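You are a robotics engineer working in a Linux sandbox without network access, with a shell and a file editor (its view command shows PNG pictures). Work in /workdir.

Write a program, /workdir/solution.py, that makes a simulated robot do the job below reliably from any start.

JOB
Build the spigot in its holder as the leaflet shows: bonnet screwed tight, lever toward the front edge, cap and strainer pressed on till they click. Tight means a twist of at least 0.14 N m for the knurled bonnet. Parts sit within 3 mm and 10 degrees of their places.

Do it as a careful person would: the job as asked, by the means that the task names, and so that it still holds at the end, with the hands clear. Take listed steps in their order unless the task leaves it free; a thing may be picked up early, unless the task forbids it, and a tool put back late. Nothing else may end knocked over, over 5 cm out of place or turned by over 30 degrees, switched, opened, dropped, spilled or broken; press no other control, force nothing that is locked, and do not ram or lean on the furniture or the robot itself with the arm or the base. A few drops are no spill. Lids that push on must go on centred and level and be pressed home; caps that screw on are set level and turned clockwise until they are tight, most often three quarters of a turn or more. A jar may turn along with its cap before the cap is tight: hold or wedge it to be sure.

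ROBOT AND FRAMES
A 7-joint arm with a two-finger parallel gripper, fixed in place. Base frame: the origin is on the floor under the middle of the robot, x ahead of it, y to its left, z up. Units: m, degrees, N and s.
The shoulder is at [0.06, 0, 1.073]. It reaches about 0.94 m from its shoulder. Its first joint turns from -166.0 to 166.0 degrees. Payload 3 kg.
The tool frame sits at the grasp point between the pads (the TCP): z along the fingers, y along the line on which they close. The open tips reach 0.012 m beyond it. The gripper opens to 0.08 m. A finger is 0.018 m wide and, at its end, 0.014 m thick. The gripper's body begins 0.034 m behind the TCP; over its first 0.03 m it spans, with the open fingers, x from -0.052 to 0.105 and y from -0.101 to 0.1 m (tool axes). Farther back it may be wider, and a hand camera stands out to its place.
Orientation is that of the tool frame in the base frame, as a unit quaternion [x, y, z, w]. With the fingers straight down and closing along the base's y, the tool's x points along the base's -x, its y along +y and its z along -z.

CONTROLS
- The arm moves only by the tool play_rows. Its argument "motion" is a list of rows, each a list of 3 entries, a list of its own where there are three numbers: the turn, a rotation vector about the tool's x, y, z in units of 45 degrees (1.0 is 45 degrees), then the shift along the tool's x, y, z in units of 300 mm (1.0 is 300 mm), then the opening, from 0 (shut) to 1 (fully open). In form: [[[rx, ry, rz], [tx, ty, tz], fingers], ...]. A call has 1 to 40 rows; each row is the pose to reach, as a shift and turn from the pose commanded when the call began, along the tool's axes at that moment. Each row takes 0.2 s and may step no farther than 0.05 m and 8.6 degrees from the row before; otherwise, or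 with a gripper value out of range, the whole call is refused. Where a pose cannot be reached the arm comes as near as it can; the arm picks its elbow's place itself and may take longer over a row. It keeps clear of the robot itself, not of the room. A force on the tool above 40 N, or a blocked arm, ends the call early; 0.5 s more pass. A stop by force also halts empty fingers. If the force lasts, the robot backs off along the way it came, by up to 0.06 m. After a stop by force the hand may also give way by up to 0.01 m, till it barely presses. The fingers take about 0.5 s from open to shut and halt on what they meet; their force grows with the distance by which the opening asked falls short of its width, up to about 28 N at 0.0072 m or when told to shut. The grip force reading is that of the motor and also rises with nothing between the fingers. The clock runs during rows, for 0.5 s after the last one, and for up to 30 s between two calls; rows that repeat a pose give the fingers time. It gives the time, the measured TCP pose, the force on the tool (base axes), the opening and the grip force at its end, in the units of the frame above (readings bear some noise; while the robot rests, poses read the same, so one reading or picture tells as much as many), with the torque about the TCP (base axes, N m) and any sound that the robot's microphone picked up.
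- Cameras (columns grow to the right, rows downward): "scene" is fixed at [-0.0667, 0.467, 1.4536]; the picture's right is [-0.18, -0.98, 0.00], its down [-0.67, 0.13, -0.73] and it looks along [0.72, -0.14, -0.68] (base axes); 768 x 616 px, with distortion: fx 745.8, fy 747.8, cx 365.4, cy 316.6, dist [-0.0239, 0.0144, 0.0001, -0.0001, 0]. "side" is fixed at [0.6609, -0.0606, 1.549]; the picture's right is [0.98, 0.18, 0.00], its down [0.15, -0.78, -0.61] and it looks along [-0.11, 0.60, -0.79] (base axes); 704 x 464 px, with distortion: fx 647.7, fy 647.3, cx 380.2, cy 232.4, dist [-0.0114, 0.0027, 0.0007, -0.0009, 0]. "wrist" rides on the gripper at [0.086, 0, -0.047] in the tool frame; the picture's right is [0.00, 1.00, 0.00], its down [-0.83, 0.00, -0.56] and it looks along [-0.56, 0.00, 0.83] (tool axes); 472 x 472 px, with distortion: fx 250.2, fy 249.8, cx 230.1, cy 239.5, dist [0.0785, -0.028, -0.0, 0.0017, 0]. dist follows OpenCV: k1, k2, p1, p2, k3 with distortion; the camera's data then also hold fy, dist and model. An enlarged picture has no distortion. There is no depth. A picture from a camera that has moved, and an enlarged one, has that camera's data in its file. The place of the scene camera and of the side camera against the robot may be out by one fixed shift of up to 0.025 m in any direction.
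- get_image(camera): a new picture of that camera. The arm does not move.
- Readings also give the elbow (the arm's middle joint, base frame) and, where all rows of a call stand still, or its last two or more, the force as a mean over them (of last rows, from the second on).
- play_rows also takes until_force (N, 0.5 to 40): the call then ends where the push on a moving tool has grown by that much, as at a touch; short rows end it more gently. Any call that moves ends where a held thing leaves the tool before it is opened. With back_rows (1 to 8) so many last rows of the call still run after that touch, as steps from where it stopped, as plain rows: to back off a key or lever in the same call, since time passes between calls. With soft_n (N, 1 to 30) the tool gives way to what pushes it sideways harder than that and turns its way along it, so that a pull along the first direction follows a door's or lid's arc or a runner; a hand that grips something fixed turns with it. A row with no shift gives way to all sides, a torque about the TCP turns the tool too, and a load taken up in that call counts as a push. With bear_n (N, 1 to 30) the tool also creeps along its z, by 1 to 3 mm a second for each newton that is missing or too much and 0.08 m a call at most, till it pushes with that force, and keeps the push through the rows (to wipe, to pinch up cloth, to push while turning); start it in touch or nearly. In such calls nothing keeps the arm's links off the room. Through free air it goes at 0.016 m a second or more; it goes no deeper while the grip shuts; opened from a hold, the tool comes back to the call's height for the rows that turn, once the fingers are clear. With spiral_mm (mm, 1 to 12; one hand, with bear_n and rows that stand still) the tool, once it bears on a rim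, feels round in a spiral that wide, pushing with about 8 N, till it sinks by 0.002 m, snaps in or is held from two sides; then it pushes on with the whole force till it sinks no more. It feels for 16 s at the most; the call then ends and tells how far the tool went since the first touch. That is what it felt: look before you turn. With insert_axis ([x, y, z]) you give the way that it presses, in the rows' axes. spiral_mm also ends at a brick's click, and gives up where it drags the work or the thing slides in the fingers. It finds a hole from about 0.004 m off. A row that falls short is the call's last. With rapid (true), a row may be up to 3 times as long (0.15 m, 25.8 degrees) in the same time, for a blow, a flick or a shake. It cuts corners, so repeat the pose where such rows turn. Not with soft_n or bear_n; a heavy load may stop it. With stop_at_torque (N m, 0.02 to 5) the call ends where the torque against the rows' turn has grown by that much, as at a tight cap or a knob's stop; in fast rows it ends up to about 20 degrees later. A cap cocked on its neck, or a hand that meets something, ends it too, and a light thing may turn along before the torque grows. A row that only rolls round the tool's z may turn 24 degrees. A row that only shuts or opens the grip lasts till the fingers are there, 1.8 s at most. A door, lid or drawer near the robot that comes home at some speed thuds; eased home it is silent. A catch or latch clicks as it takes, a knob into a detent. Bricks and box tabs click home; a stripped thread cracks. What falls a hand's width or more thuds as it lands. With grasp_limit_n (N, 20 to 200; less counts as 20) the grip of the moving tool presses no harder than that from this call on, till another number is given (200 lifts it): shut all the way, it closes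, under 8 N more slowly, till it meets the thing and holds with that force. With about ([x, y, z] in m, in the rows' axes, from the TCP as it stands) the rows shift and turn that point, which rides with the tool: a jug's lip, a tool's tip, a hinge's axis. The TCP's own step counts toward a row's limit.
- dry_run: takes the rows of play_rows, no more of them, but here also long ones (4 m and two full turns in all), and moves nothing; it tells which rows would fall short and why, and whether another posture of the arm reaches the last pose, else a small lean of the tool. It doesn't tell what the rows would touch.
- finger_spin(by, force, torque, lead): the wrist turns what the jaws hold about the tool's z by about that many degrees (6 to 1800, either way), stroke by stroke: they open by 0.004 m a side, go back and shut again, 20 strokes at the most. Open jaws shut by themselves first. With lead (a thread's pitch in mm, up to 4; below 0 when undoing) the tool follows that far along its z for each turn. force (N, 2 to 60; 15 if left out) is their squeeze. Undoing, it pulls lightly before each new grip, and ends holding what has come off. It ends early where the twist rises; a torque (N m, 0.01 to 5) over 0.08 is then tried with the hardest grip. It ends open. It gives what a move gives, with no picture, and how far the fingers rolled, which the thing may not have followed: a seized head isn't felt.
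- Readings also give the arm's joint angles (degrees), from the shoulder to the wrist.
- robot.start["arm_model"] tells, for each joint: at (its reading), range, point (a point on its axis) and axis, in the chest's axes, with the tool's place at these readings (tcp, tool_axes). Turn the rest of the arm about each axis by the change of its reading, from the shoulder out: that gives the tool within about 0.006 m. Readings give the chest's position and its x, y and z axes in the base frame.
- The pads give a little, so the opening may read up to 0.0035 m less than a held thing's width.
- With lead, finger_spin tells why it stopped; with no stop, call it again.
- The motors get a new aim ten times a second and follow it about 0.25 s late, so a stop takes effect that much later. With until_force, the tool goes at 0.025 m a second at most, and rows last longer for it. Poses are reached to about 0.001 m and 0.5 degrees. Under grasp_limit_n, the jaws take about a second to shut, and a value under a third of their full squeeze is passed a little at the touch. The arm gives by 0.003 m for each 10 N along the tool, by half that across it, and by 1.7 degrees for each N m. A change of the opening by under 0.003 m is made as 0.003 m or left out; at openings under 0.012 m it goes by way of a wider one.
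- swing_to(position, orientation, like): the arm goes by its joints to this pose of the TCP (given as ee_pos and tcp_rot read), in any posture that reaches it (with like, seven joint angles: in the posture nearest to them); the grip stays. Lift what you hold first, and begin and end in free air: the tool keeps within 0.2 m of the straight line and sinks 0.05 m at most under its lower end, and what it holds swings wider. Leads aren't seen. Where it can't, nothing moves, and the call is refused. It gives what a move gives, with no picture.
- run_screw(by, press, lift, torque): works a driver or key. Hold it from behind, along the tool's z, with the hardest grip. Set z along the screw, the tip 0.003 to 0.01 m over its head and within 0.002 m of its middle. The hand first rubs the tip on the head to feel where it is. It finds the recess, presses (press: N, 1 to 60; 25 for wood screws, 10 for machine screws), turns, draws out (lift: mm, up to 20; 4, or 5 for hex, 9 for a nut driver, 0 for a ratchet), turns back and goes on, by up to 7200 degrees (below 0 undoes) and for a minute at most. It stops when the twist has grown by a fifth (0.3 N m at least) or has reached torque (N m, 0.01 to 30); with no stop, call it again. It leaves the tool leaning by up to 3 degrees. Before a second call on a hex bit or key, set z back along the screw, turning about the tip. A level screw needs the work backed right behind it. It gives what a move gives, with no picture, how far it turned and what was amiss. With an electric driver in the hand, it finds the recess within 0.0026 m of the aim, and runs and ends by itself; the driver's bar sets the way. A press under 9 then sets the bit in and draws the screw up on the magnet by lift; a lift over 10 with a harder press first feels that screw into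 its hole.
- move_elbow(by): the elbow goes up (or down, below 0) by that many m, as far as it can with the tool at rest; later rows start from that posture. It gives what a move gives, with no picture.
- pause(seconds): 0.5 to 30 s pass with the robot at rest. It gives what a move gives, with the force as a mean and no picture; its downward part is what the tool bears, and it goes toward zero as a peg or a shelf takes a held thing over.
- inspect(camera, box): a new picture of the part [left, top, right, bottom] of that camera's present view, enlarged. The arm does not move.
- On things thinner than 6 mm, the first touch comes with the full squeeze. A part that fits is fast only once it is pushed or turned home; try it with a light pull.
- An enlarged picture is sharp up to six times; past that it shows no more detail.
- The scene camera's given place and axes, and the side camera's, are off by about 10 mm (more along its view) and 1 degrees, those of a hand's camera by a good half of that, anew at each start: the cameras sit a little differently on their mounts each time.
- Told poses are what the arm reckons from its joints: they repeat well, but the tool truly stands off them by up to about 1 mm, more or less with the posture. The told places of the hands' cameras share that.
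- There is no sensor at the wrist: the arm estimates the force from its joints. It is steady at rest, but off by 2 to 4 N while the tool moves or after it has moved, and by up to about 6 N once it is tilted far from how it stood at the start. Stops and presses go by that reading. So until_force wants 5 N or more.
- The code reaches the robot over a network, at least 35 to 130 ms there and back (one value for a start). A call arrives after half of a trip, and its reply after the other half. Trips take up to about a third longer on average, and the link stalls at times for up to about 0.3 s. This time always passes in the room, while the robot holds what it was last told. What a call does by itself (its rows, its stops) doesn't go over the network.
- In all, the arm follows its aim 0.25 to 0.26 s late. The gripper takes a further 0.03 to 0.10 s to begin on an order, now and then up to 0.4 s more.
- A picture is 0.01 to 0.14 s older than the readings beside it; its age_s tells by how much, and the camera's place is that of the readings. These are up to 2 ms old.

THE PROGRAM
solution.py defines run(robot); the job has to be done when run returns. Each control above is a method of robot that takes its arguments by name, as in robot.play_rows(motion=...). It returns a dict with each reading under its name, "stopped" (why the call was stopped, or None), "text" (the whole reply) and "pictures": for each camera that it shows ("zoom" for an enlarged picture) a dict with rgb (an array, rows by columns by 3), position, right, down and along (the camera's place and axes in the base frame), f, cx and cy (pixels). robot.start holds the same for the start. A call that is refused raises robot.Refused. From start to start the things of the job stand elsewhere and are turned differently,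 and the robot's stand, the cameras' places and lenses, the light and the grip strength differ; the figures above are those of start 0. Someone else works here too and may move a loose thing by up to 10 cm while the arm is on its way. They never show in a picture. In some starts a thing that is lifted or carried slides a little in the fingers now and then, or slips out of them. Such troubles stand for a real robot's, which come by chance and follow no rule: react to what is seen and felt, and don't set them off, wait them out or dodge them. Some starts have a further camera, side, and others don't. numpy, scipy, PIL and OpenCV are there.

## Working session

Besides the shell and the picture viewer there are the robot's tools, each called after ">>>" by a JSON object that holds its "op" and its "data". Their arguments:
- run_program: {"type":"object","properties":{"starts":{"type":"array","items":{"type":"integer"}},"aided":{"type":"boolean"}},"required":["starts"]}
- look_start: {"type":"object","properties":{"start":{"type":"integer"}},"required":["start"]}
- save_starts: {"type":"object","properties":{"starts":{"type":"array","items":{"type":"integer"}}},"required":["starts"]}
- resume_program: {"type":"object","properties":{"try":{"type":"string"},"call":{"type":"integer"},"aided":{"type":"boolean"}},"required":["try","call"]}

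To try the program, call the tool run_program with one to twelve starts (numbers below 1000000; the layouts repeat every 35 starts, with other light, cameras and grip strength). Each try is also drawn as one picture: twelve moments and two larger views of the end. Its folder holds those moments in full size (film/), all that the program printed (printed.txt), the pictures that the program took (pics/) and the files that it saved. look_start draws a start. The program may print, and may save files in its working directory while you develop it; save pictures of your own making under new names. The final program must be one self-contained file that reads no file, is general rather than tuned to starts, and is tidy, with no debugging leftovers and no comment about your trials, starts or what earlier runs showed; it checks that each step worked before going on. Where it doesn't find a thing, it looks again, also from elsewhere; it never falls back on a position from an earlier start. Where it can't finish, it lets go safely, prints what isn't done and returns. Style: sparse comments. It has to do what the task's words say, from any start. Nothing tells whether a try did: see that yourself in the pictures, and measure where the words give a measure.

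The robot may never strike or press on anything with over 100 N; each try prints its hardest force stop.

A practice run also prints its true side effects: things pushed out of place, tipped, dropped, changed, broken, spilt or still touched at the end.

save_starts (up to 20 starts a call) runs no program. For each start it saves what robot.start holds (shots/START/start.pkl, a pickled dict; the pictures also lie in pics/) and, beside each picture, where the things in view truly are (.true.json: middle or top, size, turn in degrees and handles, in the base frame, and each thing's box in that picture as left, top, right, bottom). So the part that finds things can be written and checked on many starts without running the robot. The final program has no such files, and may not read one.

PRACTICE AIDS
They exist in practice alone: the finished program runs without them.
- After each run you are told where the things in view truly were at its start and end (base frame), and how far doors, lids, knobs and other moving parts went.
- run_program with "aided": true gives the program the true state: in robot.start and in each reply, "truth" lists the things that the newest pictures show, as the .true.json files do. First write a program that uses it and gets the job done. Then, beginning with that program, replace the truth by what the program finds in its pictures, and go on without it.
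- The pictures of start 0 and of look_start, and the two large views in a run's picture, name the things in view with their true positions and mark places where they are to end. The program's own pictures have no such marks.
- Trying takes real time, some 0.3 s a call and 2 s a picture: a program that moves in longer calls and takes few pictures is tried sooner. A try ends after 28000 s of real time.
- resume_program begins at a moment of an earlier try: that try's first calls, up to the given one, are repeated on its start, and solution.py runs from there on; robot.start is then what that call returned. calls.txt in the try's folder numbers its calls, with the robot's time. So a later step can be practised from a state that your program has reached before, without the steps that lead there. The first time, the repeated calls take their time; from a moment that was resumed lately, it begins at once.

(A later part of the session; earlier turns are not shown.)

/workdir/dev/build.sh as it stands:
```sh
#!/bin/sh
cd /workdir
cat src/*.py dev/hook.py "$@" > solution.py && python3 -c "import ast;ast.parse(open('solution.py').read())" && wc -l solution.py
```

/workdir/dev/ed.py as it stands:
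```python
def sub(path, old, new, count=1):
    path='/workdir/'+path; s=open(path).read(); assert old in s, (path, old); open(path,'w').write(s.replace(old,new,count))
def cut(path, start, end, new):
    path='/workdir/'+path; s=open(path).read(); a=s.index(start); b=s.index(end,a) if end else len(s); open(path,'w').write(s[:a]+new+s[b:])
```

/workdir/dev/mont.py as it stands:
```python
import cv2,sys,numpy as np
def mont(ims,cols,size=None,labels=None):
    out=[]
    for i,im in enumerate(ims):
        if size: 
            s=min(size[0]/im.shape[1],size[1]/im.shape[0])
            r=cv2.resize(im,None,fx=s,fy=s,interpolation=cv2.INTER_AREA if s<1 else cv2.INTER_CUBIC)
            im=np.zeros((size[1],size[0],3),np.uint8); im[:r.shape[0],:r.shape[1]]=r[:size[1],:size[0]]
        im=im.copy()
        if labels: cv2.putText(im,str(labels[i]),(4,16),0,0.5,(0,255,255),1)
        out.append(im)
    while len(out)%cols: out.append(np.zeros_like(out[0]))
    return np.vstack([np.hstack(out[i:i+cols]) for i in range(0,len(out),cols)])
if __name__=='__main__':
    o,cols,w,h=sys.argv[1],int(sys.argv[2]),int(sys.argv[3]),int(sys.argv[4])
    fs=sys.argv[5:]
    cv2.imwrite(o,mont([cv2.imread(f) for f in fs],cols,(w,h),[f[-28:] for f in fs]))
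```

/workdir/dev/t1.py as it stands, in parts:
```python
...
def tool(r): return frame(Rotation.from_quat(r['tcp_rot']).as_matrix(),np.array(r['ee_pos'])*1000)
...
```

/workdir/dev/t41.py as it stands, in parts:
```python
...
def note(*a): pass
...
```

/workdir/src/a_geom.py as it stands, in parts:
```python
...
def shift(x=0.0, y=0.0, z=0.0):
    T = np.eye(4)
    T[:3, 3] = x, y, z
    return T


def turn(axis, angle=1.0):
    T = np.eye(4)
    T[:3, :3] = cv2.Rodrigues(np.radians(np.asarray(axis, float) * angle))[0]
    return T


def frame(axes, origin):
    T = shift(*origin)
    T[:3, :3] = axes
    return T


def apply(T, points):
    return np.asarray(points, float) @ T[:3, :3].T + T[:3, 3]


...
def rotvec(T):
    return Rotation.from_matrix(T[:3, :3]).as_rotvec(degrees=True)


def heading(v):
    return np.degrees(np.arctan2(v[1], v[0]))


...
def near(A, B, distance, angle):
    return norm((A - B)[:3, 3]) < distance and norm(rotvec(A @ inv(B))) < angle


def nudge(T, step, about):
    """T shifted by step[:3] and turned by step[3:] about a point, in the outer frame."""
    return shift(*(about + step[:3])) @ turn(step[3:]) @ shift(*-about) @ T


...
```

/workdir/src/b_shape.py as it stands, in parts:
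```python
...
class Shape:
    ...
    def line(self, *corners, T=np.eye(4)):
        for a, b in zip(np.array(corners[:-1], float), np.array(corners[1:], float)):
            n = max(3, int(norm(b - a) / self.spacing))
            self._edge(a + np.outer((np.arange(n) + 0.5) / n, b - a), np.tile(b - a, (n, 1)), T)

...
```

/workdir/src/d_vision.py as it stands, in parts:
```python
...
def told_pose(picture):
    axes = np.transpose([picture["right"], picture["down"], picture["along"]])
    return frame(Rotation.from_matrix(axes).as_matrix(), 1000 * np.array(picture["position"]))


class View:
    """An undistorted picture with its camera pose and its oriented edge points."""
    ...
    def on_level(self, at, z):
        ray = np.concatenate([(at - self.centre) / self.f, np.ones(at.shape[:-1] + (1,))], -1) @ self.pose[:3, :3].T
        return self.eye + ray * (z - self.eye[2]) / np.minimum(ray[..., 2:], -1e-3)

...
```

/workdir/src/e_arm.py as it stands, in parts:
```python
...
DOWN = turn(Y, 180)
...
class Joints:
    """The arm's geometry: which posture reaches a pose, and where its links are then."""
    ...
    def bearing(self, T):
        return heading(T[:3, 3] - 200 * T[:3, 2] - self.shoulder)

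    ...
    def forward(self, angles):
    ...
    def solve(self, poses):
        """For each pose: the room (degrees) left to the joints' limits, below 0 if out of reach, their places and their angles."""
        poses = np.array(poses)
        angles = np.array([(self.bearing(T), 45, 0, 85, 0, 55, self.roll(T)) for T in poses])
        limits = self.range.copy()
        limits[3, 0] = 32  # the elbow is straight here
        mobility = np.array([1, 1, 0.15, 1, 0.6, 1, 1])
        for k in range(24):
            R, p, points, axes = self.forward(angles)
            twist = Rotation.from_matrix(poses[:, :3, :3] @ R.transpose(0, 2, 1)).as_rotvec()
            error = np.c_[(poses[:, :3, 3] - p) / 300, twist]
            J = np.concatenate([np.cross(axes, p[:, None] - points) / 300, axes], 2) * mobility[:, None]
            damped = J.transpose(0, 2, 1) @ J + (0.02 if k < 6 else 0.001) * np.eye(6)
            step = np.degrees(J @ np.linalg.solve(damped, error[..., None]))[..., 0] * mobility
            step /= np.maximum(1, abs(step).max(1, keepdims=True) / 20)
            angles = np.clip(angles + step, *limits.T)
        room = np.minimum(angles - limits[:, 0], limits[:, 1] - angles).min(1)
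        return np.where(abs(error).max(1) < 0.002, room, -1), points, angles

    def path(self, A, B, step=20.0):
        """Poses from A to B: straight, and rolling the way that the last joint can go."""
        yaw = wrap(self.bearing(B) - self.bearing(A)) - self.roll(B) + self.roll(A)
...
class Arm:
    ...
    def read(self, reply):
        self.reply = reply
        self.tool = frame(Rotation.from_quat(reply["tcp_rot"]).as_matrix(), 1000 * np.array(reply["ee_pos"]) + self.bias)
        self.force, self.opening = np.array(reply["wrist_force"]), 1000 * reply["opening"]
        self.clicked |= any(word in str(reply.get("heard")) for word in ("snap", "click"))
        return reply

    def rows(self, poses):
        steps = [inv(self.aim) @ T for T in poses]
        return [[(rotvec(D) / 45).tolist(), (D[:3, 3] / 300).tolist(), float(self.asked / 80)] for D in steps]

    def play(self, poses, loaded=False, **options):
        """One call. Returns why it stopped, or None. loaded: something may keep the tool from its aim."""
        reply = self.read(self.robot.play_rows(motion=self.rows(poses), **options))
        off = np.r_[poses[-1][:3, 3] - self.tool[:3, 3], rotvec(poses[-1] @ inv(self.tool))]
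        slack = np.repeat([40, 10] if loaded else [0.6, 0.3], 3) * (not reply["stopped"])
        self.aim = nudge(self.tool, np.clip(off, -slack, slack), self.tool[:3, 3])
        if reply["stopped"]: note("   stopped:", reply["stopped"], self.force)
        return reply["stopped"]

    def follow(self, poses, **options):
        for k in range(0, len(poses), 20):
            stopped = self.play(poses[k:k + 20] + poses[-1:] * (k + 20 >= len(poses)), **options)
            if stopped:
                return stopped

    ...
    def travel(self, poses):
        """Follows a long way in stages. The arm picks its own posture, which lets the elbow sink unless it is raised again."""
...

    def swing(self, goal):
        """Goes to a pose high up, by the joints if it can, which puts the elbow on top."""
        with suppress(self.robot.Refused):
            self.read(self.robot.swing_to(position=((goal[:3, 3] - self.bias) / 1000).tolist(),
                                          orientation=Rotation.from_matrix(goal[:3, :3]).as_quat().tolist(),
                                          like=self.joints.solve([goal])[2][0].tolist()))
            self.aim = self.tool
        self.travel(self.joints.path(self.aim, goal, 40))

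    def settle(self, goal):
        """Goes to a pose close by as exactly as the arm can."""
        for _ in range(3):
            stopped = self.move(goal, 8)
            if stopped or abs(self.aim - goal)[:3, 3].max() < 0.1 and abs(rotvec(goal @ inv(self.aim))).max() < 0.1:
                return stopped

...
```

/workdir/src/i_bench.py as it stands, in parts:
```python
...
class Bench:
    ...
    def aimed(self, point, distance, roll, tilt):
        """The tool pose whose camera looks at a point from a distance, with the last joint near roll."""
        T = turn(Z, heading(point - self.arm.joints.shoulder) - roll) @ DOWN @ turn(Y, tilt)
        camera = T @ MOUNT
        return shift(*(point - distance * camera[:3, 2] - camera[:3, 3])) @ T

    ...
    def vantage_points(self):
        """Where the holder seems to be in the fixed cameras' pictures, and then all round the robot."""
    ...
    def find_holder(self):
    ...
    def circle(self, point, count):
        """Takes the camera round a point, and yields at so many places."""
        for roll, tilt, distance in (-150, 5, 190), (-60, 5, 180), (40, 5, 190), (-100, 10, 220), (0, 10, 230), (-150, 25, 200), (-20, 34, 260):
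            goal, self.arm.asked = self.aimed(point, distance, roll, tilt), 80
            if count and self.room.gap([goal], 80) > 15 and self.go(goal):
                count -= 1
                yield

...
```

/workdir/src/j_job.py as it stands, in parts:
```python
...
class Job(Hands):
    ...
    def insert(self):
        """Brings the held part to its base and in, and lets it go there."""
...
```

View /workdir/v/m1.png

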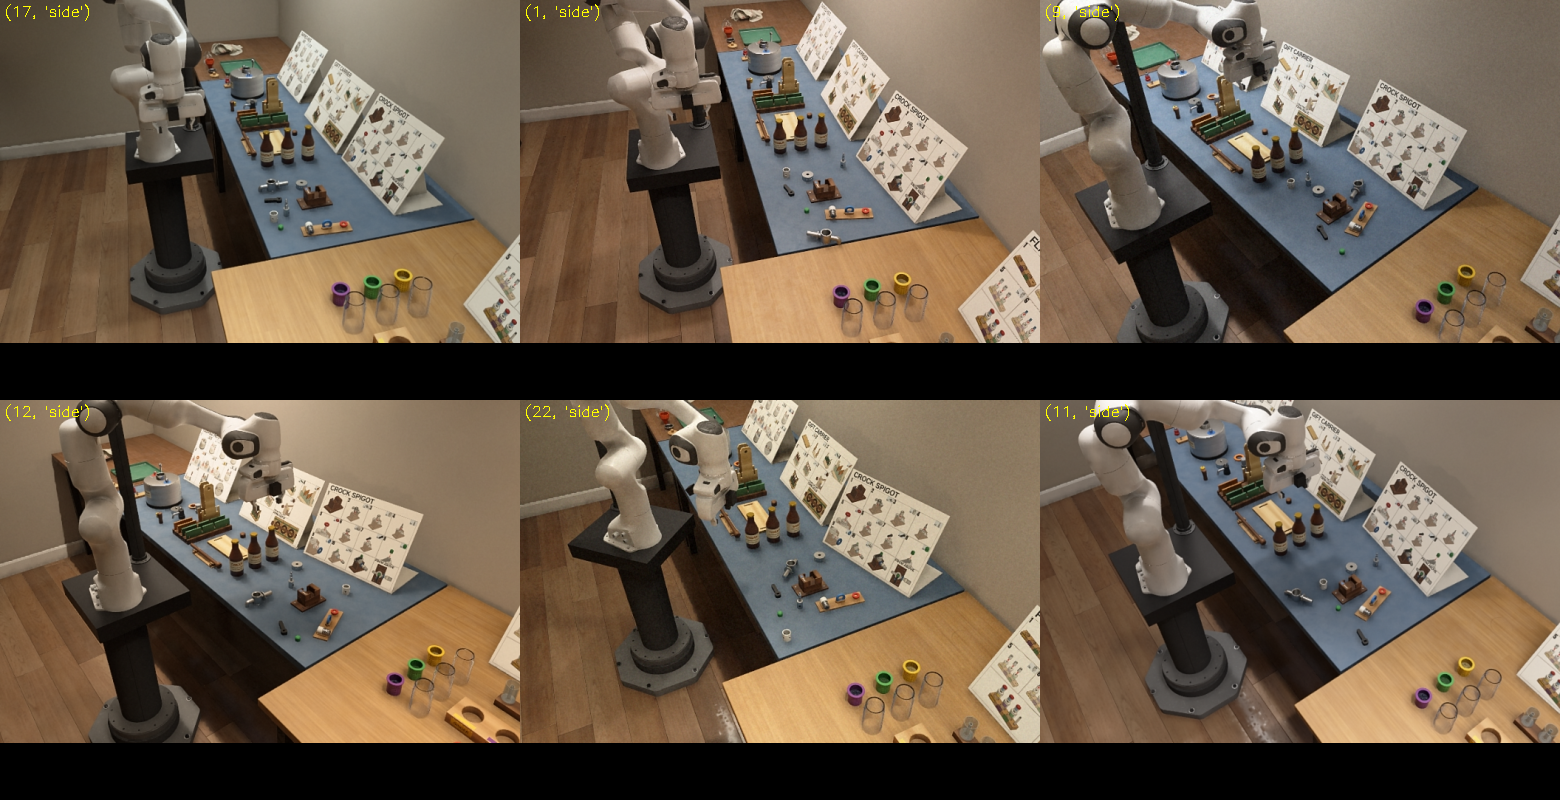

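```bash
cd /workdir; python3 - <<'E'
import sys,cv2; sys.path.insert(0,'dev')
from mont import mont
import pickle, numpy as np, glob
# which pictures would show the mast top region (-80,100,1300)?
for s in sorted(int(p.split('/')[1]) for p in glob.glob('shots/*/start.pkl')):
    d=pickle.load(open(f'shots/{s}/start.pkl','rb'))
    for c in ('scene','side'):
        if c not in d['pictures']: continue
        p=d['pictures'][c]; R=np.array([p['right'],p['down'],p['along']]); h,w=p['rgb'].shape[:2]
        out=[]
        for z in (740,1200,1300,1400,1500):
            q=R@(np.array([-80,100,z])/1000-p['position']); uv=np.array([p['cx'],p['cy']])+p['f']*q[:2]/q[2]
            if q[2]>0.1 and 0<uv[0]<w and 0<uv[1]<h: out.append((z,uv.round().astype(int).tolist()))
        if len(out)>=2: print(s,c,out)
E
```

```text
1 side [(740, [223, 188]), (1200, [198, 44]), (1300, [192, 7])]
9 side [(740, [140, 250]), (1200, [93, 95]), (1300, [80, 53]), (1400, [66, 7])]
11 side [(740, [186, 209]), (1200, [143, 72]), (1300, [131, 34])]
12 side [(740, [169, 238]), (1200, [136, 81]), (1300, [127, 39])]
17 side [(740, [240, 190]), (1200, [223, 49]), (1300, [219, 14])]
19 side [(1200, [291, 416]), (1300, [260, 143])]
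22 side [(740, [146, 167]), (1200, [105, 23])]
31 side [(740, [172, 268]), (1200, [132, 121]), (1300, [122, 81]), (1400, [110, 37])]
34 side [(740, [145, 252]), (1200, [101, 93]), (1300, [90, 51]), (1400, [77, 4])]
```

```bash
cd /workdir; python3 - <<'E'
import sys,cv2; sys.path.insert(0,'dev')
from mont import mont
L=[(9,'side'),(31,'side'),(34,'side'),(12,'side')]
ims=[cv2.resize(cv2.imread(f'shots/{s}/pics/000_{c}.png')[:340,30:290],None,fx=1.5,fy=1.5,interpolation=cv2.INTER_CUBIC) for s,c in L]
ims=[(255*(im/255.)**0.55).astype('uint8') for im in ims]
cv2.imwrite('v/m1.png',mont(ims,4,(390,510),[str(x) for x in L]))
E
```

```text
(no output)
```

View /workdir/v/m1.png

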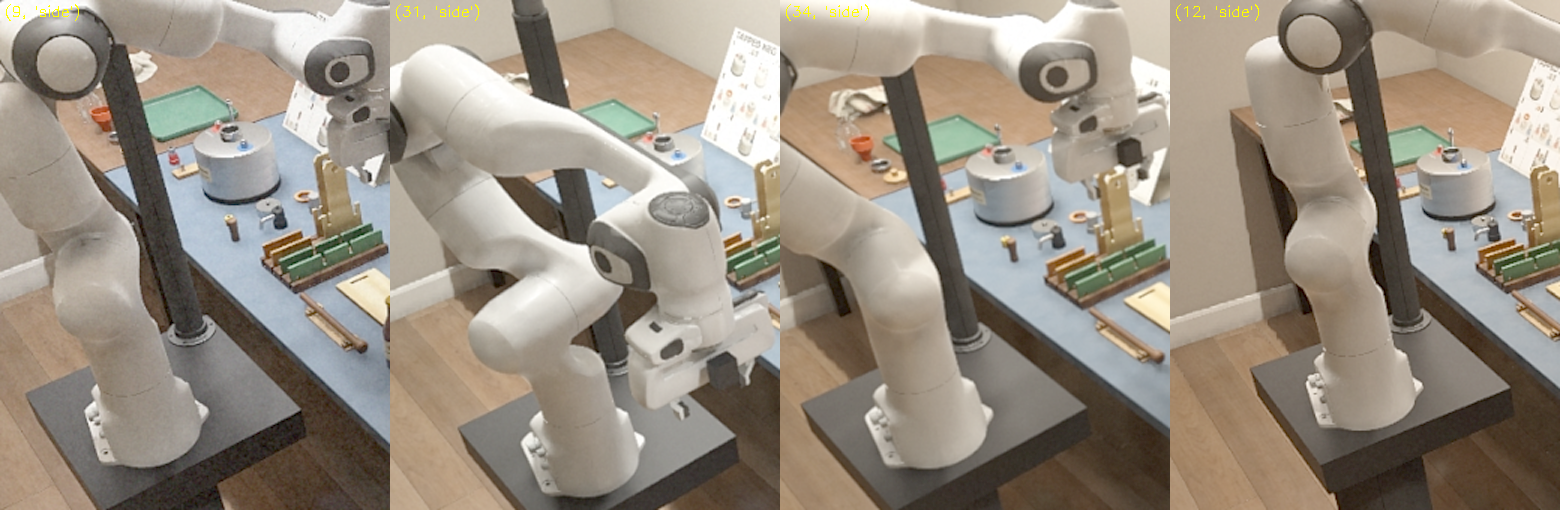

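```bash
cd /workdir; cat > dev/t42.py <<'E'
exec(open('dev/lib.py').read())
for s,uv in (9,(158,221)),(31,(177,247)),(34,(153,225)),(12,(189,215)):
    d=pickle.load(open(f'shots/{s}/start.pkl','rb')); p=d['pictures']['side']; v=View(p,told_pose(p))
    print(s,v.on_level(np.array(uv,float),745).round())
d=pickle.load(open(f'shots/14/start.pkl','rb')); J=Joints(d)
for q in [62,-39,51,137,31,72,96],[68,-36,47,138,27,70,7],[29,-70,58,138,53,94,49],[66,-34,29,149,18,63,82],[62,-25,38,145,18,56,88],[67,-10,21,129,4,60,85]:
    R,p,pts,ax=J.forward(np.array([q],float)); print(q,'elbow',pts[0,3].round(),'wrist',pts[0,4].round(),'j7',pts[0,6].round(),'tcp',p[0].round())
E
python3 dev/t42.py
```

```text
9 [-161.  191.  745.]
31 [-146.  154.  745.]
34 [-171.  174.  745.]
12 [-155.  196.  745.]
[62, -39, 51, 137, 31, 72, 96] elbow [ -71. -110. 1351.] wrist [-152.  272. 1304.] j7 [-161.  361. 1198.] tcp [-161.  362. 1098.]
[68, -36, 47, 138, 27, 70, 7] elbow [ -49. -107. 1362.] wrist [-148.  268. 1303.] j7 [-162.  356. 1197.] tcp [-162.  357. 1097.]
[29, -70, 58, 138, 53, 94, 49] elbow [-221.  -75. 1222.] wrist [-112.  294. 1302.] j7 [ -72.  373. 1196.] tcp [ -72.  374. 1096.]
[66, -34, 29, 149, 18, 63, 82] elbow [ -24.  -90. 1375.] wrist [1.000e+00 2.870e+02 1.269e+03] j7 [  13.  374. 1162.] tcp [  12.  373. 1062.]
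[62, -25, 38, 145, 18, 56, 88] elbow [ -20.  -42. 1387.] wrist [ -27.  323. 1241.] j7 [ -22.  412. 1134.] tcp [ -22.  412. 1034.]
[67, -10, 21, 129, 4, 60, 85] elbow [  41.   31. 1398.] wrist [  63.  405. 1280.] j7 [  70.  494. 1173.] tcp [  70.  494. 1073.]
```

```bash
cd /workdir; python3 - <<'E'
import sys,cv2; sys.path.insert(0,'dev')
from mont import mont
L=[(14,'wrist'),(20,'wrist'),(23,'wrist'),(14,'scene'),(20,'scene'),(19,'side')]
ims=[cv2.imread(f'shots/{s}/pics/000_{c}.png') for s,c in L]
ims=[(255*(im/255.)**0.7).astype('uint8') for im in ims]
cv2.imwrite('v/m1.png',mont(ims,3,(500,440),[str(x) for x in L]))
E
```

```text
(no output)
```

View /workdir/v/m1.png

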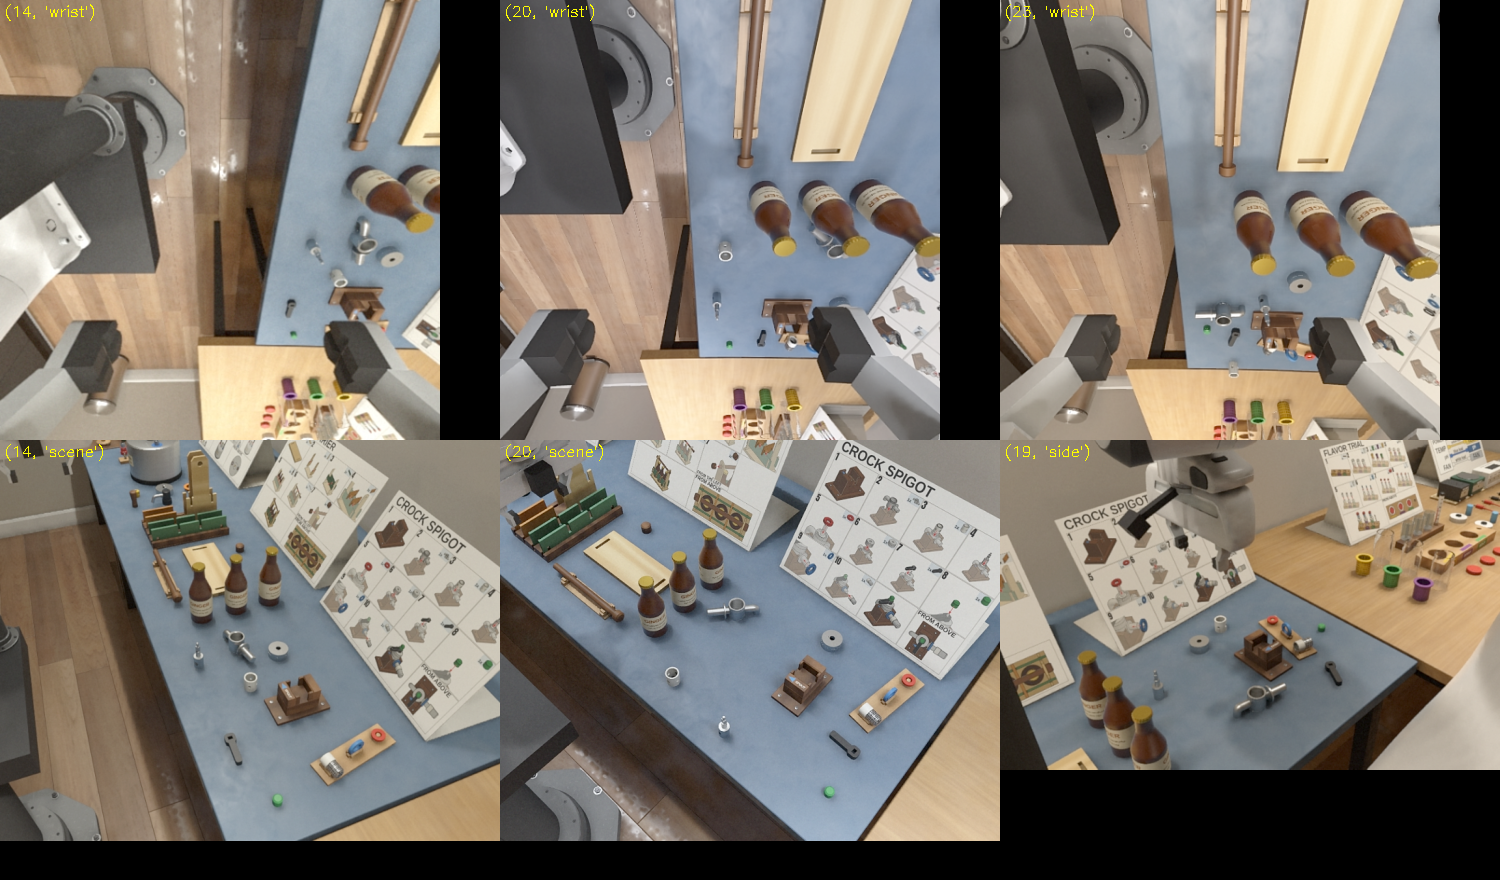

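```bash
cd /workdir; cat > dev/t42.py <<'E'
exec(open('dev/lib.py').read())
def back(s,c,uv,z):
    d=pickle.load(open(f'shots/{s}/start.pkl','rb')); p=d['pictures'][c]; T=told_pose(p)
    K=np.array([[p['f'],0,p['cx']],[0,p['f'],p['cy']],[0,0,1]]); q=cv2.undistortPoints(np.array([[uv]],float),K,np.array(p['dist'],float))[0,0]
    r=T[:3,:3]@np.r_[q,1]; return (T[:3,3]+r*(z-T[2,3])/r[2]).round()
k=472/440
print(back(14,'wrist',(95*k,125*k),750), 'corners', back(14,'wrist',(122*k,100*k),740), back(14,'wrist',(142*k,272*k),740))
print(back(23,'wrist',(0*k,22*k),750), back(23,'wrist',(110*k,243*k),740))
for z in (900,1000,1100,1200): print(z, back(14,'wrist',(0,175*k),z))
E
python3 dev/t42.py
```

```text
[-167.  173.  750.] corners [-201.  219.  740.] [165. 183. 740.]
[-140.  188.  750.] [161. 219. 740.]
900 [-147.  130.  900.]
1000 [-190.  224. 1000.]
1100 [-232.  318. 1100.]
1200 [-274.  412. 1200.]
```

```bash
cd /workdir; cat > dev/t42.py <<'E'
exec(open('dev/lib.py').read())
ims=[]
for s,c in (9,'side'),(31,'side'),(14,'wrist'),(14,'scene'):
    d=pickle.load(open(f'shots/{s}/start.pkl','rb')); p=d['pictures'][c]; T=told_pose(p)
    K=np.array([[p['f'],0,p['cx']],[0,p['f'],p['cy']],[0,0,1]]); im=(255*(p['rgb'][:,:,::-1]/255.)**.6).astype('uint8').copy()
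    for z in range(750,1600,100):
        q=apply(inv(T),(-158,180,z))
        if q[2]>20 and abs(q[0]/q[2])<1.3:
            uv=cv2.projectPoints(q[None],np.zeros(3),np.zeros(3),K,np.array(p['dist'],float))[0][0,0]; cv2.circle(im,tuple(map(int,uv)),3,(0,0,255),-1); cv2.putText(im,str(z),(int(uv[0])+6,int(uv[1])),0,.4,(0,0,255))
    ims.append(im[:460,:400])
cv2.imwrite('v/m1.png',mont(ims,4,(400,460),list('abcd')))
E
python3 dev/t42.py
```

```text
(no output)
```

View /workdir/v/m1.png

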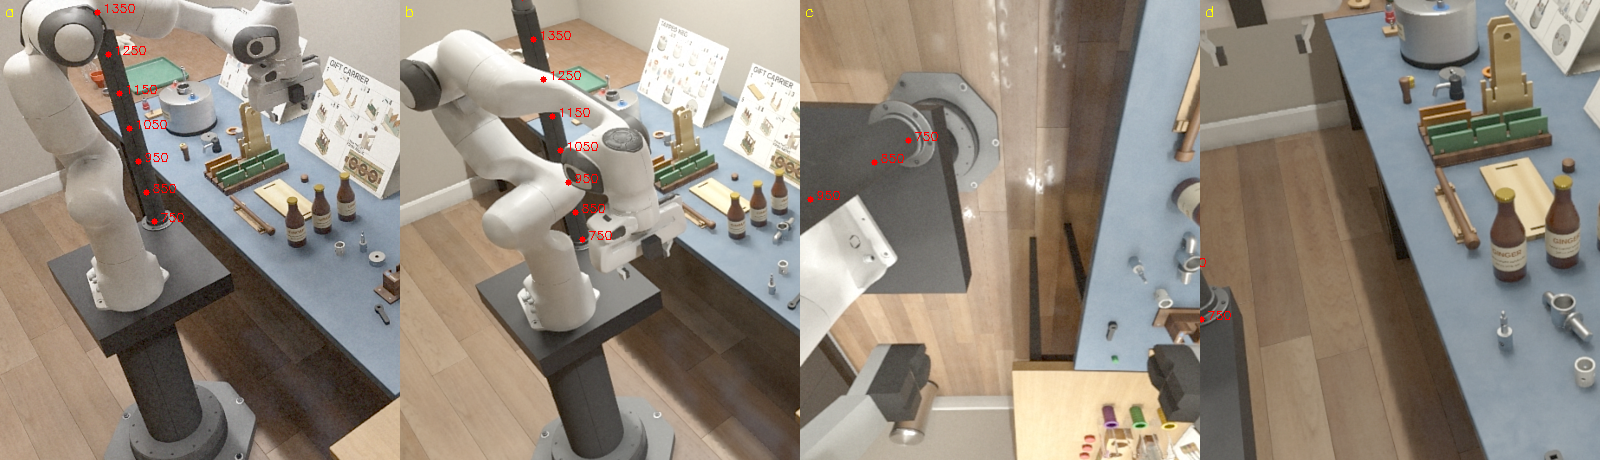

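```bash
cd /workdir; cat > dev/run_e1.py <<'E'


def run(robot):
    job = Job(robot); arm = job.arm; J = arm.joints
    def show(tag): print(tag, np.round(arm.reply['joint angles']).tolist(), arm.reply['elbow'], arm.tool[:3, 3].round(), arm.force)
    def swing(goal, like):
        try:
            r = arm.read(arm.robot.swing_to(position=((goal[:3, 3] - arm.bias) / 1000).tolist(), orientation=Rotation.from_matrix(goal[:3, :3]).as_quat().tolist(), **(dict(like=list(map(float, like))) if like is not None else {})))
            arm.aim = arm.tool; show('swung'); return True
        except robot.Refused as e: print('refused', e)
    def at(x, y, z): return frame(arm.aim[:3, :3], (x, y, z))
    def dry(tag, *goals):
        poses = [T for a, b in pairwise([arm.aim, *goals]) for T in J.path(a, b, 40)]
        r = robot.dry_run(motion=arm.rows(poses)); print('dry', tag, len(poses), r['text'][:300].replace('\n', '; '))
    def move(tag, goal):
        try: arm.move(goal); show(tag + ' ' + str(near(arm.tool, goal, 3, 2)))
        except robot.Refused: show(tag + ' refused')
    point = next(job.vantage_points())
    goal = job.aimed(point, 405 / np.cos(np.radians(24)), -160, 58)
    dry('up', at(-163, 357, 1500))
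    dry('out', at(-250, 560, 1100))
    dry('out, across', at(-250, 560, 1100), at(200, 560, 1100))
    dry('out up, across', at(-200, 450, 1450), at(200, 450, 1450))
    dry('side', at(-320, 280, 1100))
    for z in 1400, 1500, 1600, 1700:
        dry(f'side up {z}', at(-320, 280, 1100), at(-320, 200, z - 100), at(-200, 150, z), at(100, 250, z))
    move('side', at(-320, 280, 1100))
    if swing(goal, J.solve([goal])[2][0]): return
    move('up', at(-300, 200, 1400))
    if swing(goal, J.solve([goal])[2][0]): return
    move('up', at(-200, 150, 1550))
    if swing(goal, J.solve([goal])[2][0]): return
    move('across', at(100, 250, 1550))
    if swing(goal, J.solve([goal])[2][0]): return
E
dev/build.sh dev/run_e1.py
```

```text
2137 solution.py
```

>>> {"op": "run_program", "data": {"starts": [14], "aided": true}}

```text
start 14: the program crashed; ended at 1 s after 5 calls; force stops 0; side effects: none; picture: runs/051_start14/film.png
truly, at the start (base frame, m): spigot body middle [0.048, 0.653, 0.758], turned 12.0 degrees; valve liner middle [0.16, 0.639, 0.755], turned -30.0 degrees; valve core middle [0.067, 0.561, 0.773], turned -139.0 degrees; stem seal middle [0.359, 0.805, 0.755], turned 11.0 degrees; spigot lever middle [0.287, 0.555, 0.746], turned 88.0 degrees; shank gasket middle [0.37, 0.751, 0.762], turned -79.0 degrees; knurled bonnet middle [0.097, 0.728, 0.75], turned -42.0 degrees; stem cap middle [0.404, 0.585, 0.748], turned -18.0 degrees; mesh strainer middle [0.385, 0.696, 0.757], turned 178.0 degrees; gift bottle middle [-0.077, 0.615, 0.812], turned -25.0 degrees; carrying handle middle [-0.245, 0.576, 0.761], turned 90.0 degrees; handle rest middle [-0.245, 0.575, 0.749], turned 0.0 degrees
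truly, at the end (base frame, m): spigot body middle [0.048, 0.653, 0.758], turned 12.0 degrees; valve liner middle [0.16, 0.639, 0.755], turned -30.0 degrees; valve core middle [0.067, 0.561, 0.773], turned -139.0 degrees; stem seal middle [0.359, 0.805, 0.755], turned 11.0 degrees; spigot lever middle [0.287, 0.555, 0.746], turned 88.0 degrees; shank gasket middle [0.37, 0.751, 0.762], turned -79.0 degrees; knurled bonnet middle [0.097, 0.728, 0.75], turned -42.0 degrees; stem cap middle [0.404, 0.585, 0.748], turned -18.0 degrees; mesh strainer middle [0.385, 0.696, 0.757], turned 178.0 degrees; gift bottle middle [-0.077, 0.615, 0.812], turned -25.0 degrees; carrying handle middle [-0.245, 0.576, 0.761], turned 90.0 degrees; handle rest middle [-0.245, 0.575, 0.749], turned 0.0 degrees
dry up 11 would fall short: row 5, 6, 7, 8, 9, 10, 11 (row 5: the arm would meet the robot's body; short by 0.037 m and 0.0 degrees; no clear posture reaches the last pose from here; it does with the tool turned by [0.0, 30.0, 0.0] degrees about the base axes)
dry out 6 every row is in reach
dry out, across 18 would fall short: row 9, 10, 11, 12, 13, 14, 15, 16, 17, 18 (row 9: the arm would meet the robot's body; short by 0.038 m and 0.0 degrees; another posture of the arm reaches the last pose)
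dry out up, across 21 would fall short: row 5, 6, 7, 8, 9, 10, 11, 12, 13, 14, 15, 16, 17, 18, 19, 20, 21 (row 5: the arm would meet the robot's body; short by 0.012 m and 0.0 degrees; another posture of the arm reaches the last pose)
Traceback (most recent call last):
  File "solution.py", line 2127, in run
    dry('side', at(-320, 280, 1100))
    ~~~^^^^^^^^^^^^^^^^^^^^^^^^^^^^^
  File "solution.py", line 2117, in dry
    r = robot.dry_run(motion=arm.rows(poses)); print('dry', tag, len(poses), r['text'][:300].replace('\n', '; '))
Refused: the rows must be a list of 1 to 40 entries
```

```bash
cd /workdir; python3 - <<'E'
exec(open('dev/ed.py').read())
sub('dev/run_e1.py',"    def at(x, y, z): return frame(arm.aim[:3, :3], (x, y, z))","    def at(x, y, z): return shift(x, y, z) @ turn(Z, heading(np.array([x - 60, y])) % 360 - 90) @ DOWN")
sub('dev/run_e1.py',"poses = [T for a, b in pairwise([arm.aim, *goals]) for T in J.path(a, b, 40)]","poses = [T for a, b in pairwise([arm.aim, *goals]) for T in line(a, b)]")
sub('dev/run_e1.py',"    def dry(","    def line(a, b, n=8): return [nudge(a, k * np.r_[(b - a)[:3, 3], rotvec(b @ inv(a))], a[:3, 3]) for k in np.arange(1, n + 1) / n]\n    def dry(")
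sub('dev/run_e1.py',"try: arm.move(goal);","try: arm.follow(line(arm.aim, goal, 14));")
cut('dev/run_e1.py',"    dry('up'","    dry('side'","")
E
dev/build.sh dev/run_e1.py
```

```text
2134 solution.py
```

>>> {"op": "run_program", "data": {"starts": [14], "aided": true}}

```text
start 14: the program ran to its end; ended at 10 s after 13 calls; force stops 0; side effects: none; picture: runs/052_start14/film.png
truly, at the start (base frame, m): spigot body middle [0.048, 0.653, 0.758], turned 12.0 degrees; valve liner middle [0.16, 0.639, 0.755], turned -30.0 degrees; valve core middle [0.067, 0.561, 0.773], turned -139.0 degrees; stem seal middle [0.359, 0.805, 0.755], turned 11.0 degrees; spigot lever middle [0.287, 0.555, 0.746], turned 88.0 degrees; shank gasket middle [0.37, 0.751, 0.762], turned -79.0 degrees; knurled bonnet middle [0.097, 0.728, 0.75], turned -42.0 degrees; stem cap middle [0.404, 0.585, 0.748], turned -18.0 degrees; mesh strainer middle [0.385, 0.696, 0.757], turned 178.0 degrees; gift bottle middle [-0.077, 0.615, 0.812], turned -25.0 degrees; carrying handle middle [-0.245, 0.576, 0.761], turned 90.0 degrees; handle rest middle [-0.245, 0.575, 0.749], turned 0.0 degrees
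truly, at the end (base frame, m): spigot body middle [0.048, 0.653, 0.758], turned 12.0 degrees; valve liner middle [0.16, 0.639, 0.755], turned -30.0 degrees; valve core middle [0.067, 0.561, 0.773], turned -139.0 degrees; stem seal middle [0.359, 0.805, 0.755], turned 11.0 degrees; spigot lever middle [0.287, 0.555, 0.746], turned 88.0 degrees; shank gasket middle [0.37, 0.751, 0.762], turned -79.0 degrees; knurled bonnet middle [0.097, 0.728, 0.75], turned -42.0 degrees; stem cap middle [0.404, 0.585, 0.748], turned -18.0 degrees; mesh strainer middle [0.385, 0.696, 0.757], turned 178.0 degrees
dry side 8 every row is in reach
dry side up 1400 32 would fall short: row 17, 18, 19, 20, 21, 22, 23, 24, 25, 26, 27, 28, 29, 30, 31, 32 (row 17: the arm would meet the robot's body; short by 0.004 m and 0.0 degrees; another posture of the arm reaches the last pose)
dry side up 1500 32 would fall short: row 17, 18, 19, 20, 21, 22, 23, 24, 25, 26, 27, 28, 29, 30, 31, 32 (row 17: the arm would meet the robot's body; short by 0.018 m and 0.0 degrees; another posture of the arm reaches the last pose)
dry side up 1600 32 would fall short: row 13, 14, 15, 16, 17, 18, 19, 20, 21, 22, 23, 24, 25, 26, 27, 28, 29, 30, 31, 32 (row 13: the arm would meet the robot's body; short by 0.024 m and 1.0 degrees; no clear posture reaches the last pose from here; it does with the tool turned by [30.0, -5.0, 0.0] degrees about the b
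dry side up 1700 32 would fall short: row 12, 13, 14, 15, 16, 17, 18, 19, 20, 21, 22, 23, 24, 25, 26, 27, 28, 29, 30, 31, 32 (row 12: the arm would meet the robot's body; short by 0.03 m and 1.0 degrees; no clear posture reaches the last pose from here)
side True [76.0, -30.0, 59.0, 128.0, 27.0, 70.0, 68.0] [-0.0391, -0.1028, 1.3669] [-320.  280. 1100.] [ 1.3  0.1 -1.8]
refused it found no way there; nothing moved
up False [36.0, -69.0, 42.0, 96.0, 56.0, 131.0, 38.0] [-0.193, -0.1149, 1.245] [-305.  220. 1325.] [ 0.1  0.6 -0.1]
refused it found no way there; nothing moved
up False [36.0, -69.0, 42.0, 96.0, 56.0, 131.0, 38.0] [-0.193, -0.1149, 1.245] [-305.  220. 1325.] [ 0.   0.2 -0.1]
refused it found no way there; nothing moved
across False [36.0, -69.0, 42.0, 96.0, 56.0, 131.0, 38.0] [-0.193, -0.1149, 1.245] [-305.  220. 1325.] [ 0.1  0.1 -0.1]
refused it found no way there; nothing moved
```

```bash
cd /workdir; python3 - <<'E'
exec(open('dev/ed.py').read())
sub('src/e_arm.py','''        room = np.minimum(angles - limits[:, 0], limits[:, 1] - angles).min(1)
        return np.where(abs(error).max(1) < 0.002, room, -1), points, angles
''','''        room = np.minimum(angles - limits[:, 0], limits[:, 1] - angles).min(1)
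        # A wrist that passes through its straight pose may come out turned over.
        bend = np.degrees(np.arcsin(np.sin(np.radians(angles[:, 5])) * np.cos(np.radians(angles[:, 4]))))
        return np.where(abs(error).max(1) < 0.002, np.minimum(room, np.maximum(bend + 5, 0)), -1), points, angles
''')
sub('src/e_arm.py','''        reply = self.read(self.robot.play_rows(motion=self.rows(poses), **options))
''','''        try:
            reply = self.read(self.robot.play_rows(motion=self.rows(poses), **options))
        except self.robot.Refused as refusal:
            note("   refused", refusal, self.reply["joint angles"])
            return str(refusal)
''')
cut('src/e_arm.py','    def swing(self, goal):','    def settle(','''    def assume(self, angles):
        """Goes by the joints to a posture. False if the arm finds no way there."""
        R, p = self.joints.forward(np.array([angles]))[:2]
        try:
            self.read(self.robot.swing_to(position=(p[0] / 1000).tolist(), orientation=Rotation.from_matrix(R[0]).as_quat().tolist(),
                                          like=list(map(float, angles))))
        except self.robot.Refused:
            note("   swing refused", np.array(angles), self.reply["joint angles"])
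            return False
        note("   swung", np.array(angles), self.reply["joint angles"])
        self.aim = self.tool
        return True

    def swing(self, goal):
        """Goes to a pose high up, in the arm's usual posture."""
        now, wanted = np.array(self.reply["joint angles"]), self.joints.solve([goal])[2][0]
        if not self.assume(wanted):
            # The mast on the arm's stand may be between: the arm then backs away from it and turns round stretched upright.
            away = now + (55 * np.sign(self.joints.bearing(self.tool) - wanted[0]), 0, 0, 0, 0, 0, 0)
            upright = [(angles[0], -25, angles[2], 45, angles[4], 20, angles[6]) for angles in (away, wanted)]
            postures = [now, away, *upright, wanted] if abs(now[0] + now[2] - wanted[0]) > 20 else [now, *upright[1:], wanted]
            all(self.assume(angles) for a, b in pairwise(postures) for angles in np.linspace(a, b, 4)[1:])
        self.travel(self.joints.path(self.aim, goal, 40))

''')
E
cat > dev/run_e1.py <<'E'


def run(robot):
    job = Job(robot); arm = job.arm; J = arm.joints
    job.find_holder()
    print(job.poses['holder'].round(1), arm.reply['joint angles'])
E
dev/build.sh dev/run_e1.py
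```

```text
2130 solution.py
```

>>> {"op": "run_program", "data": {"starts": [14], "aided": true}}

```text
start 14: the program ran to its end; ended at 16 s after 14 calls; force stops 0; side effects: none; picture: runs/053_start14/film.png
truly, at the start (base frame, m): spigot body middle [0.048, 0.653, 0.758], turned 12.0 degrees; valve liner middle [0.16, 0.639, 0.755], turned -30.0 degrees; valve core middle [0.067, 0.561, 0.773], turned -139.0 degrees; stem seal middle [0.359, 0.805, 0.755], turned 11.0 degrees; spigot lever middle [0.287, 0.555, 0.746], turned 88.0 degrees; shank gasket middle [0.37, 0.751, 0.762], turned -79.0 degrees; knurled bonnet middle [0.097, 0.728, 0.75], turned -42.0 degrees; stem cap middle [0.404, 0.585, 0.748], turned -18.0 degrees; mesh strainer middle [0.385, 0.696, 0.757], turned 178.0 degrees; gift bottle middle [-0.077, 0.615, 0.812], turned -25.0 degrees; carrying handle middle [-0.245, 0.576, 0.761], turned 90.0 degrees; handle rest middle [-0.245, 0.575, 0.749], turned 0.0 degrees
truly, at the end (base frame, m): spigot body middle [0.048, 0.653, 0.758], turned 12.0 degrees; valve liner middle [0.16, 0.639, 0.755], turned -30.0 degrees; valve core middle [0.067, 0.561, 0.773], turned -139.0 degrees; stem seal middle [0.359, 0.805, 0.755], turned 11.0 degrees; spigot lever middle [0.287, 0.555, 0.746], turned 88.0 degrees; shank gasket middle [0.37, 0.751, 0.762], turned -79.0 degrees; knurled bonnet middle [0.097, 0.728, 0.75], turned -42.0 degrees; stem cap middle [0.404, 0.585, 0.748], turned -18.0 degrees; mesh strainer middle [0.385, 0.696, 0.757], turned 178.0 degrees; gift bottle middle [-0.077, 0.615, 0.812], turned -25.0 degrees; gift bottle middle [-0.077, 0.7, 0.812], turned 0.0 degrees; gift bottle middle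 [-0.077, 0.785, 0.812], turned 25.0 degrees; carrying handle middle [-0.245, 0.576, 0.761], turned 90.0 degrees; carrier base middle [-0.245, 0.695, 0.746], turned 0.0 degrees; spigot leaflet middle [0.189, 0.986, 0.873], turned -2.0 degrees; handle rest middle [-0.245, 0.575, 0.749], turned 0.0 degrees
[[  1.    0.   -0.  234. ]
 [ -0.    1.   -0.  706.1]
 [  0.    0.    1.  739.6]
 [  0.    0.    0.    1. ]] [-7.1, -91.5, 85.5, 116.2, 54.1, 46.1, -137.1]
```

```bash
cd /workdir; cat runs/053_start14/notes.txt | cut -c1-200
```

```text
c1    swing refused [104.6, 13.0, -2.9, 114.7, -70.5, 59.2, -62.2] [62.5, -39.0, 51.2, 137.3, 31.0, 72.4, 96.1]
c1    swing refused [76.5, -34.3, 33.2, 106.5, -2.8, 54.9, 43.3] [62.5, -39.0, 51.2, 137.3, 31.0, 72.4, 96.1]
c3    elbow raised 125.76 [32.4, -56.1, 69.2, 132.1, 38.1, 70.4, 19.4]
c5    elbow raised 192.25 [14.7, -68.8, 79.0, 127.4, 42.5, 60.1, -48.5]
c7    elbow raised 195.31 [0.3, -70.4, 88.9, 122.2, 33.9, 41.0, -102.9]
c10 holder [230.33 702.28 741.54 | 0.3 0.1 -0.0] 0.87
c12 calibration 1 2 [-3.58 -2.57 4.23 | 0.2 0.2 -0.1] [233.96 706.12 739.58 | 0.0 -0.0 -0.0] 0.28
c12 bench [-1.9, -1.2, 47.1]
```

```bash
cd /workdir; python3 - <<'E'
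exec(open('dev/ed.py').read())
cut('src/e_arm.py','    def swing(self, goal):','    def settle(','''    def swing(self, goal):
        """Goes to a pose high up, in the arm's usual posture.

        If need be it turns round stretched upright, and first backs away from the mast on its stand."""
        wanted = self.joints.solve([goal])[2][0]
        for back in () if self.assume(wanted) else (0, 55):
            now = np.array(self.reply["joint angles"])
            away = now + (back * np.sign(self.joints.bearing(self.tool)), 0, 0, 0, 0, 0, 0)
            upright = [(angles[0], -25, angles[2], 45, angles[4], 20, angles[6]) for angles in (away, wanted)]
            legs = pairwise([now] * (back > 0) + [away, *upright, wanted])
            if all(self.assume(angles) for a, b in legs for angles in np.linspace(a, b, 4)[1:]):
                break
        self.travel(self.joints.path(self.aim, goal, 40))

''')
E
dev/build.sh dev/run_e1.py
```

```text
2133 solution.py
```

>>> {"op": "run_program", "data": {"starts": [14], "aided": true}}

```text
start 14: the program ran to its end; ended at 16 s after 15 calls; force stops 0; side effects: none; picture: runs/054_start14/film.png
truly, at the start (base frame, m): spigot body middle [0.048, 0.653, 0.758], turned 12.0 degrees; valve liner middle [0.16, 0.639, 0.755], turned -30.0 degrees; valve core middle [0.067, 0.561, 0.773], turned -139.0 degrees; stem seal middle [0.359, 0.805, 0.755], turned 11.0 degrees; spigot lever middle [0.287, 0.555, 0.746], turned 88.0 degrees; shank gasket middle [0.37, 0.751, 0.762], turned -79.0 degrees; knurled bonnet middle [0.097, 0.728, 0.75], turned -42.0 degrees; stem cap middle [0.404, 0.585, 0.748], turned -18.0 degrees; mesh strainer middle [0.385, 0.696, 0.757], turned 178.0 degrees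; gift bottle middle [-0.077, 0.615, 0.812], turned -25.0 degrees; carrying handle middle [-0.245, 0.576, 0.761], turned 90.0 degrees; handle rest middle [-0.245, 0.575, 0.749], turned 0.0 degrees
truly, at the end (base frame, m): spigot body middle [0.048, 0.653, 0.758], turned 12.0 degrees; valve liner middle [0.16, 0.639, 0.755], turned -30.0 degrees; valve core middle [0.067, 0.561, 0.773], turned -139.0 degrees; stem seal middle [0.359, 0.805, 0.755], turned 11.0 degrees; spigot lever middle [0.287, 0.555, 0.746], turned 88.0 degrees; shank gasket middle [0.37, 0.751, 0.762], turned -79.0 degrees; knurled bonnet middle [0.097, 0.728, 0.75], turned -42.0 degrees; stem cap middle [0.404, 0.585, 0.748], turned -18.0 degrees; mesh strainer middle [0.385, 0.696, 0.757], turned 178.0 degrees; gift bottle middle [-0.077, 0.615, 0.812], turned -25.0 degrees; gift bottle middle [-0.077, 0.7, 0.812], turned 0.0 degrees; gift bottle middle [-0.077, 0.785, 0.812], turned 25.0 degrees; carrying handle middle [-0.245, 0.576, 0.761], turned 90.0 degrees; carrier base middle [-0.245, 0.695, 0.746], turned 0.0 degrees; handle rest middle [-0.245, 0.575, 0.749], turned 0.0 degrees; spigot leaflet middle [0.189, 0.986, 0.873], turned -2.0 degrees
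[[  1.    0.   -0.  234. ]
 [ -0.    1.   -0.  705.6]
 [  0.    0.    1.  739.6]
 [  0.    0.    0.    1. ]] [-6.9, -91.6, 85.6, 116.4, 54.2, 45.9, -137.6]
```

```bash
cd /workdir; cat runs/054_start14/notes.txt | cut -c1-200
```

```text
c1    swing refused [104.6, 13.0, -2.9, 114.7, -70.5, 59.2, -62.2] [62.5, -39.0, 51.2, 137.3, 31.0, 72.4, 96.1]
c1    swing refused [62.5, -34.3, 51.2, 106.5, 31.0, 54.9, 96.1] [62.5, -39.0, 51.2, 137.3, 31.0, 72.4, 96.1]
c1    swing refused [80.8, -39.0, 51.2, 137.3, 31.0, 72.4, 96.1] [62.5, -39.0, 51.2, 137.3, 31.0, 72.4, 96.1]
c3    elbow raised 127.76 [32.4, -56.4, 69.4, 132.1, 38.1, 70.3, 19.6]
c5    elbow raised 193.49 [14.8, -69.1, 78.9, 127.6, 43.0, 60.0, -48.6]
c7    elbow raised 196.44 [0.3, -70.8, 88.8, 122.1, 34.7, 41.3, -103.6]
c10 holder [230.48 701.95 741.67 | 0.2 0.1 -0.0] 0.86
c12 calibration 1 2 [-3.57 -2.60 4.21 | 0.1 0.3 -0.1] [233.97 705.64 739.64 | 0.0 -0.0 -0.0] 0.17
c12 bench [-1.9, -1.2, 46.6]
```

```bash
cd /workdir; python3 - <<'E'
exec(open('dev/ed.py').read())
cut('src/e_arm.py','        for back in () if','        self.travel(self.joints.path(self.aim, goal, 40))','''        for back in () if self.assume(wanted) else (0, 50):
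            arc = np.linspace(0, back * np.sign(self.joints.bearing(self.tool)), 1 + back // 4)
            self.follow([nudge(self.aim, np.r_[0, 0, 0, a * Z], self.joints.shoulder) for a in arc])
            now = self.reply["joint angles"]
            upright = [(angles[0], -25, angles[2], 45, angles[4], 20, angles[6]) for angles in (now, wanted)]
            if all(self.assume(angles) for a, b in pairwise([now, *upright, wanted]) for angles in np.linspace(a, b, 4)[1:]):
                break
''')
E
dev/build.sh dev/run_e1.py
```

```text
2133 solution.py
```

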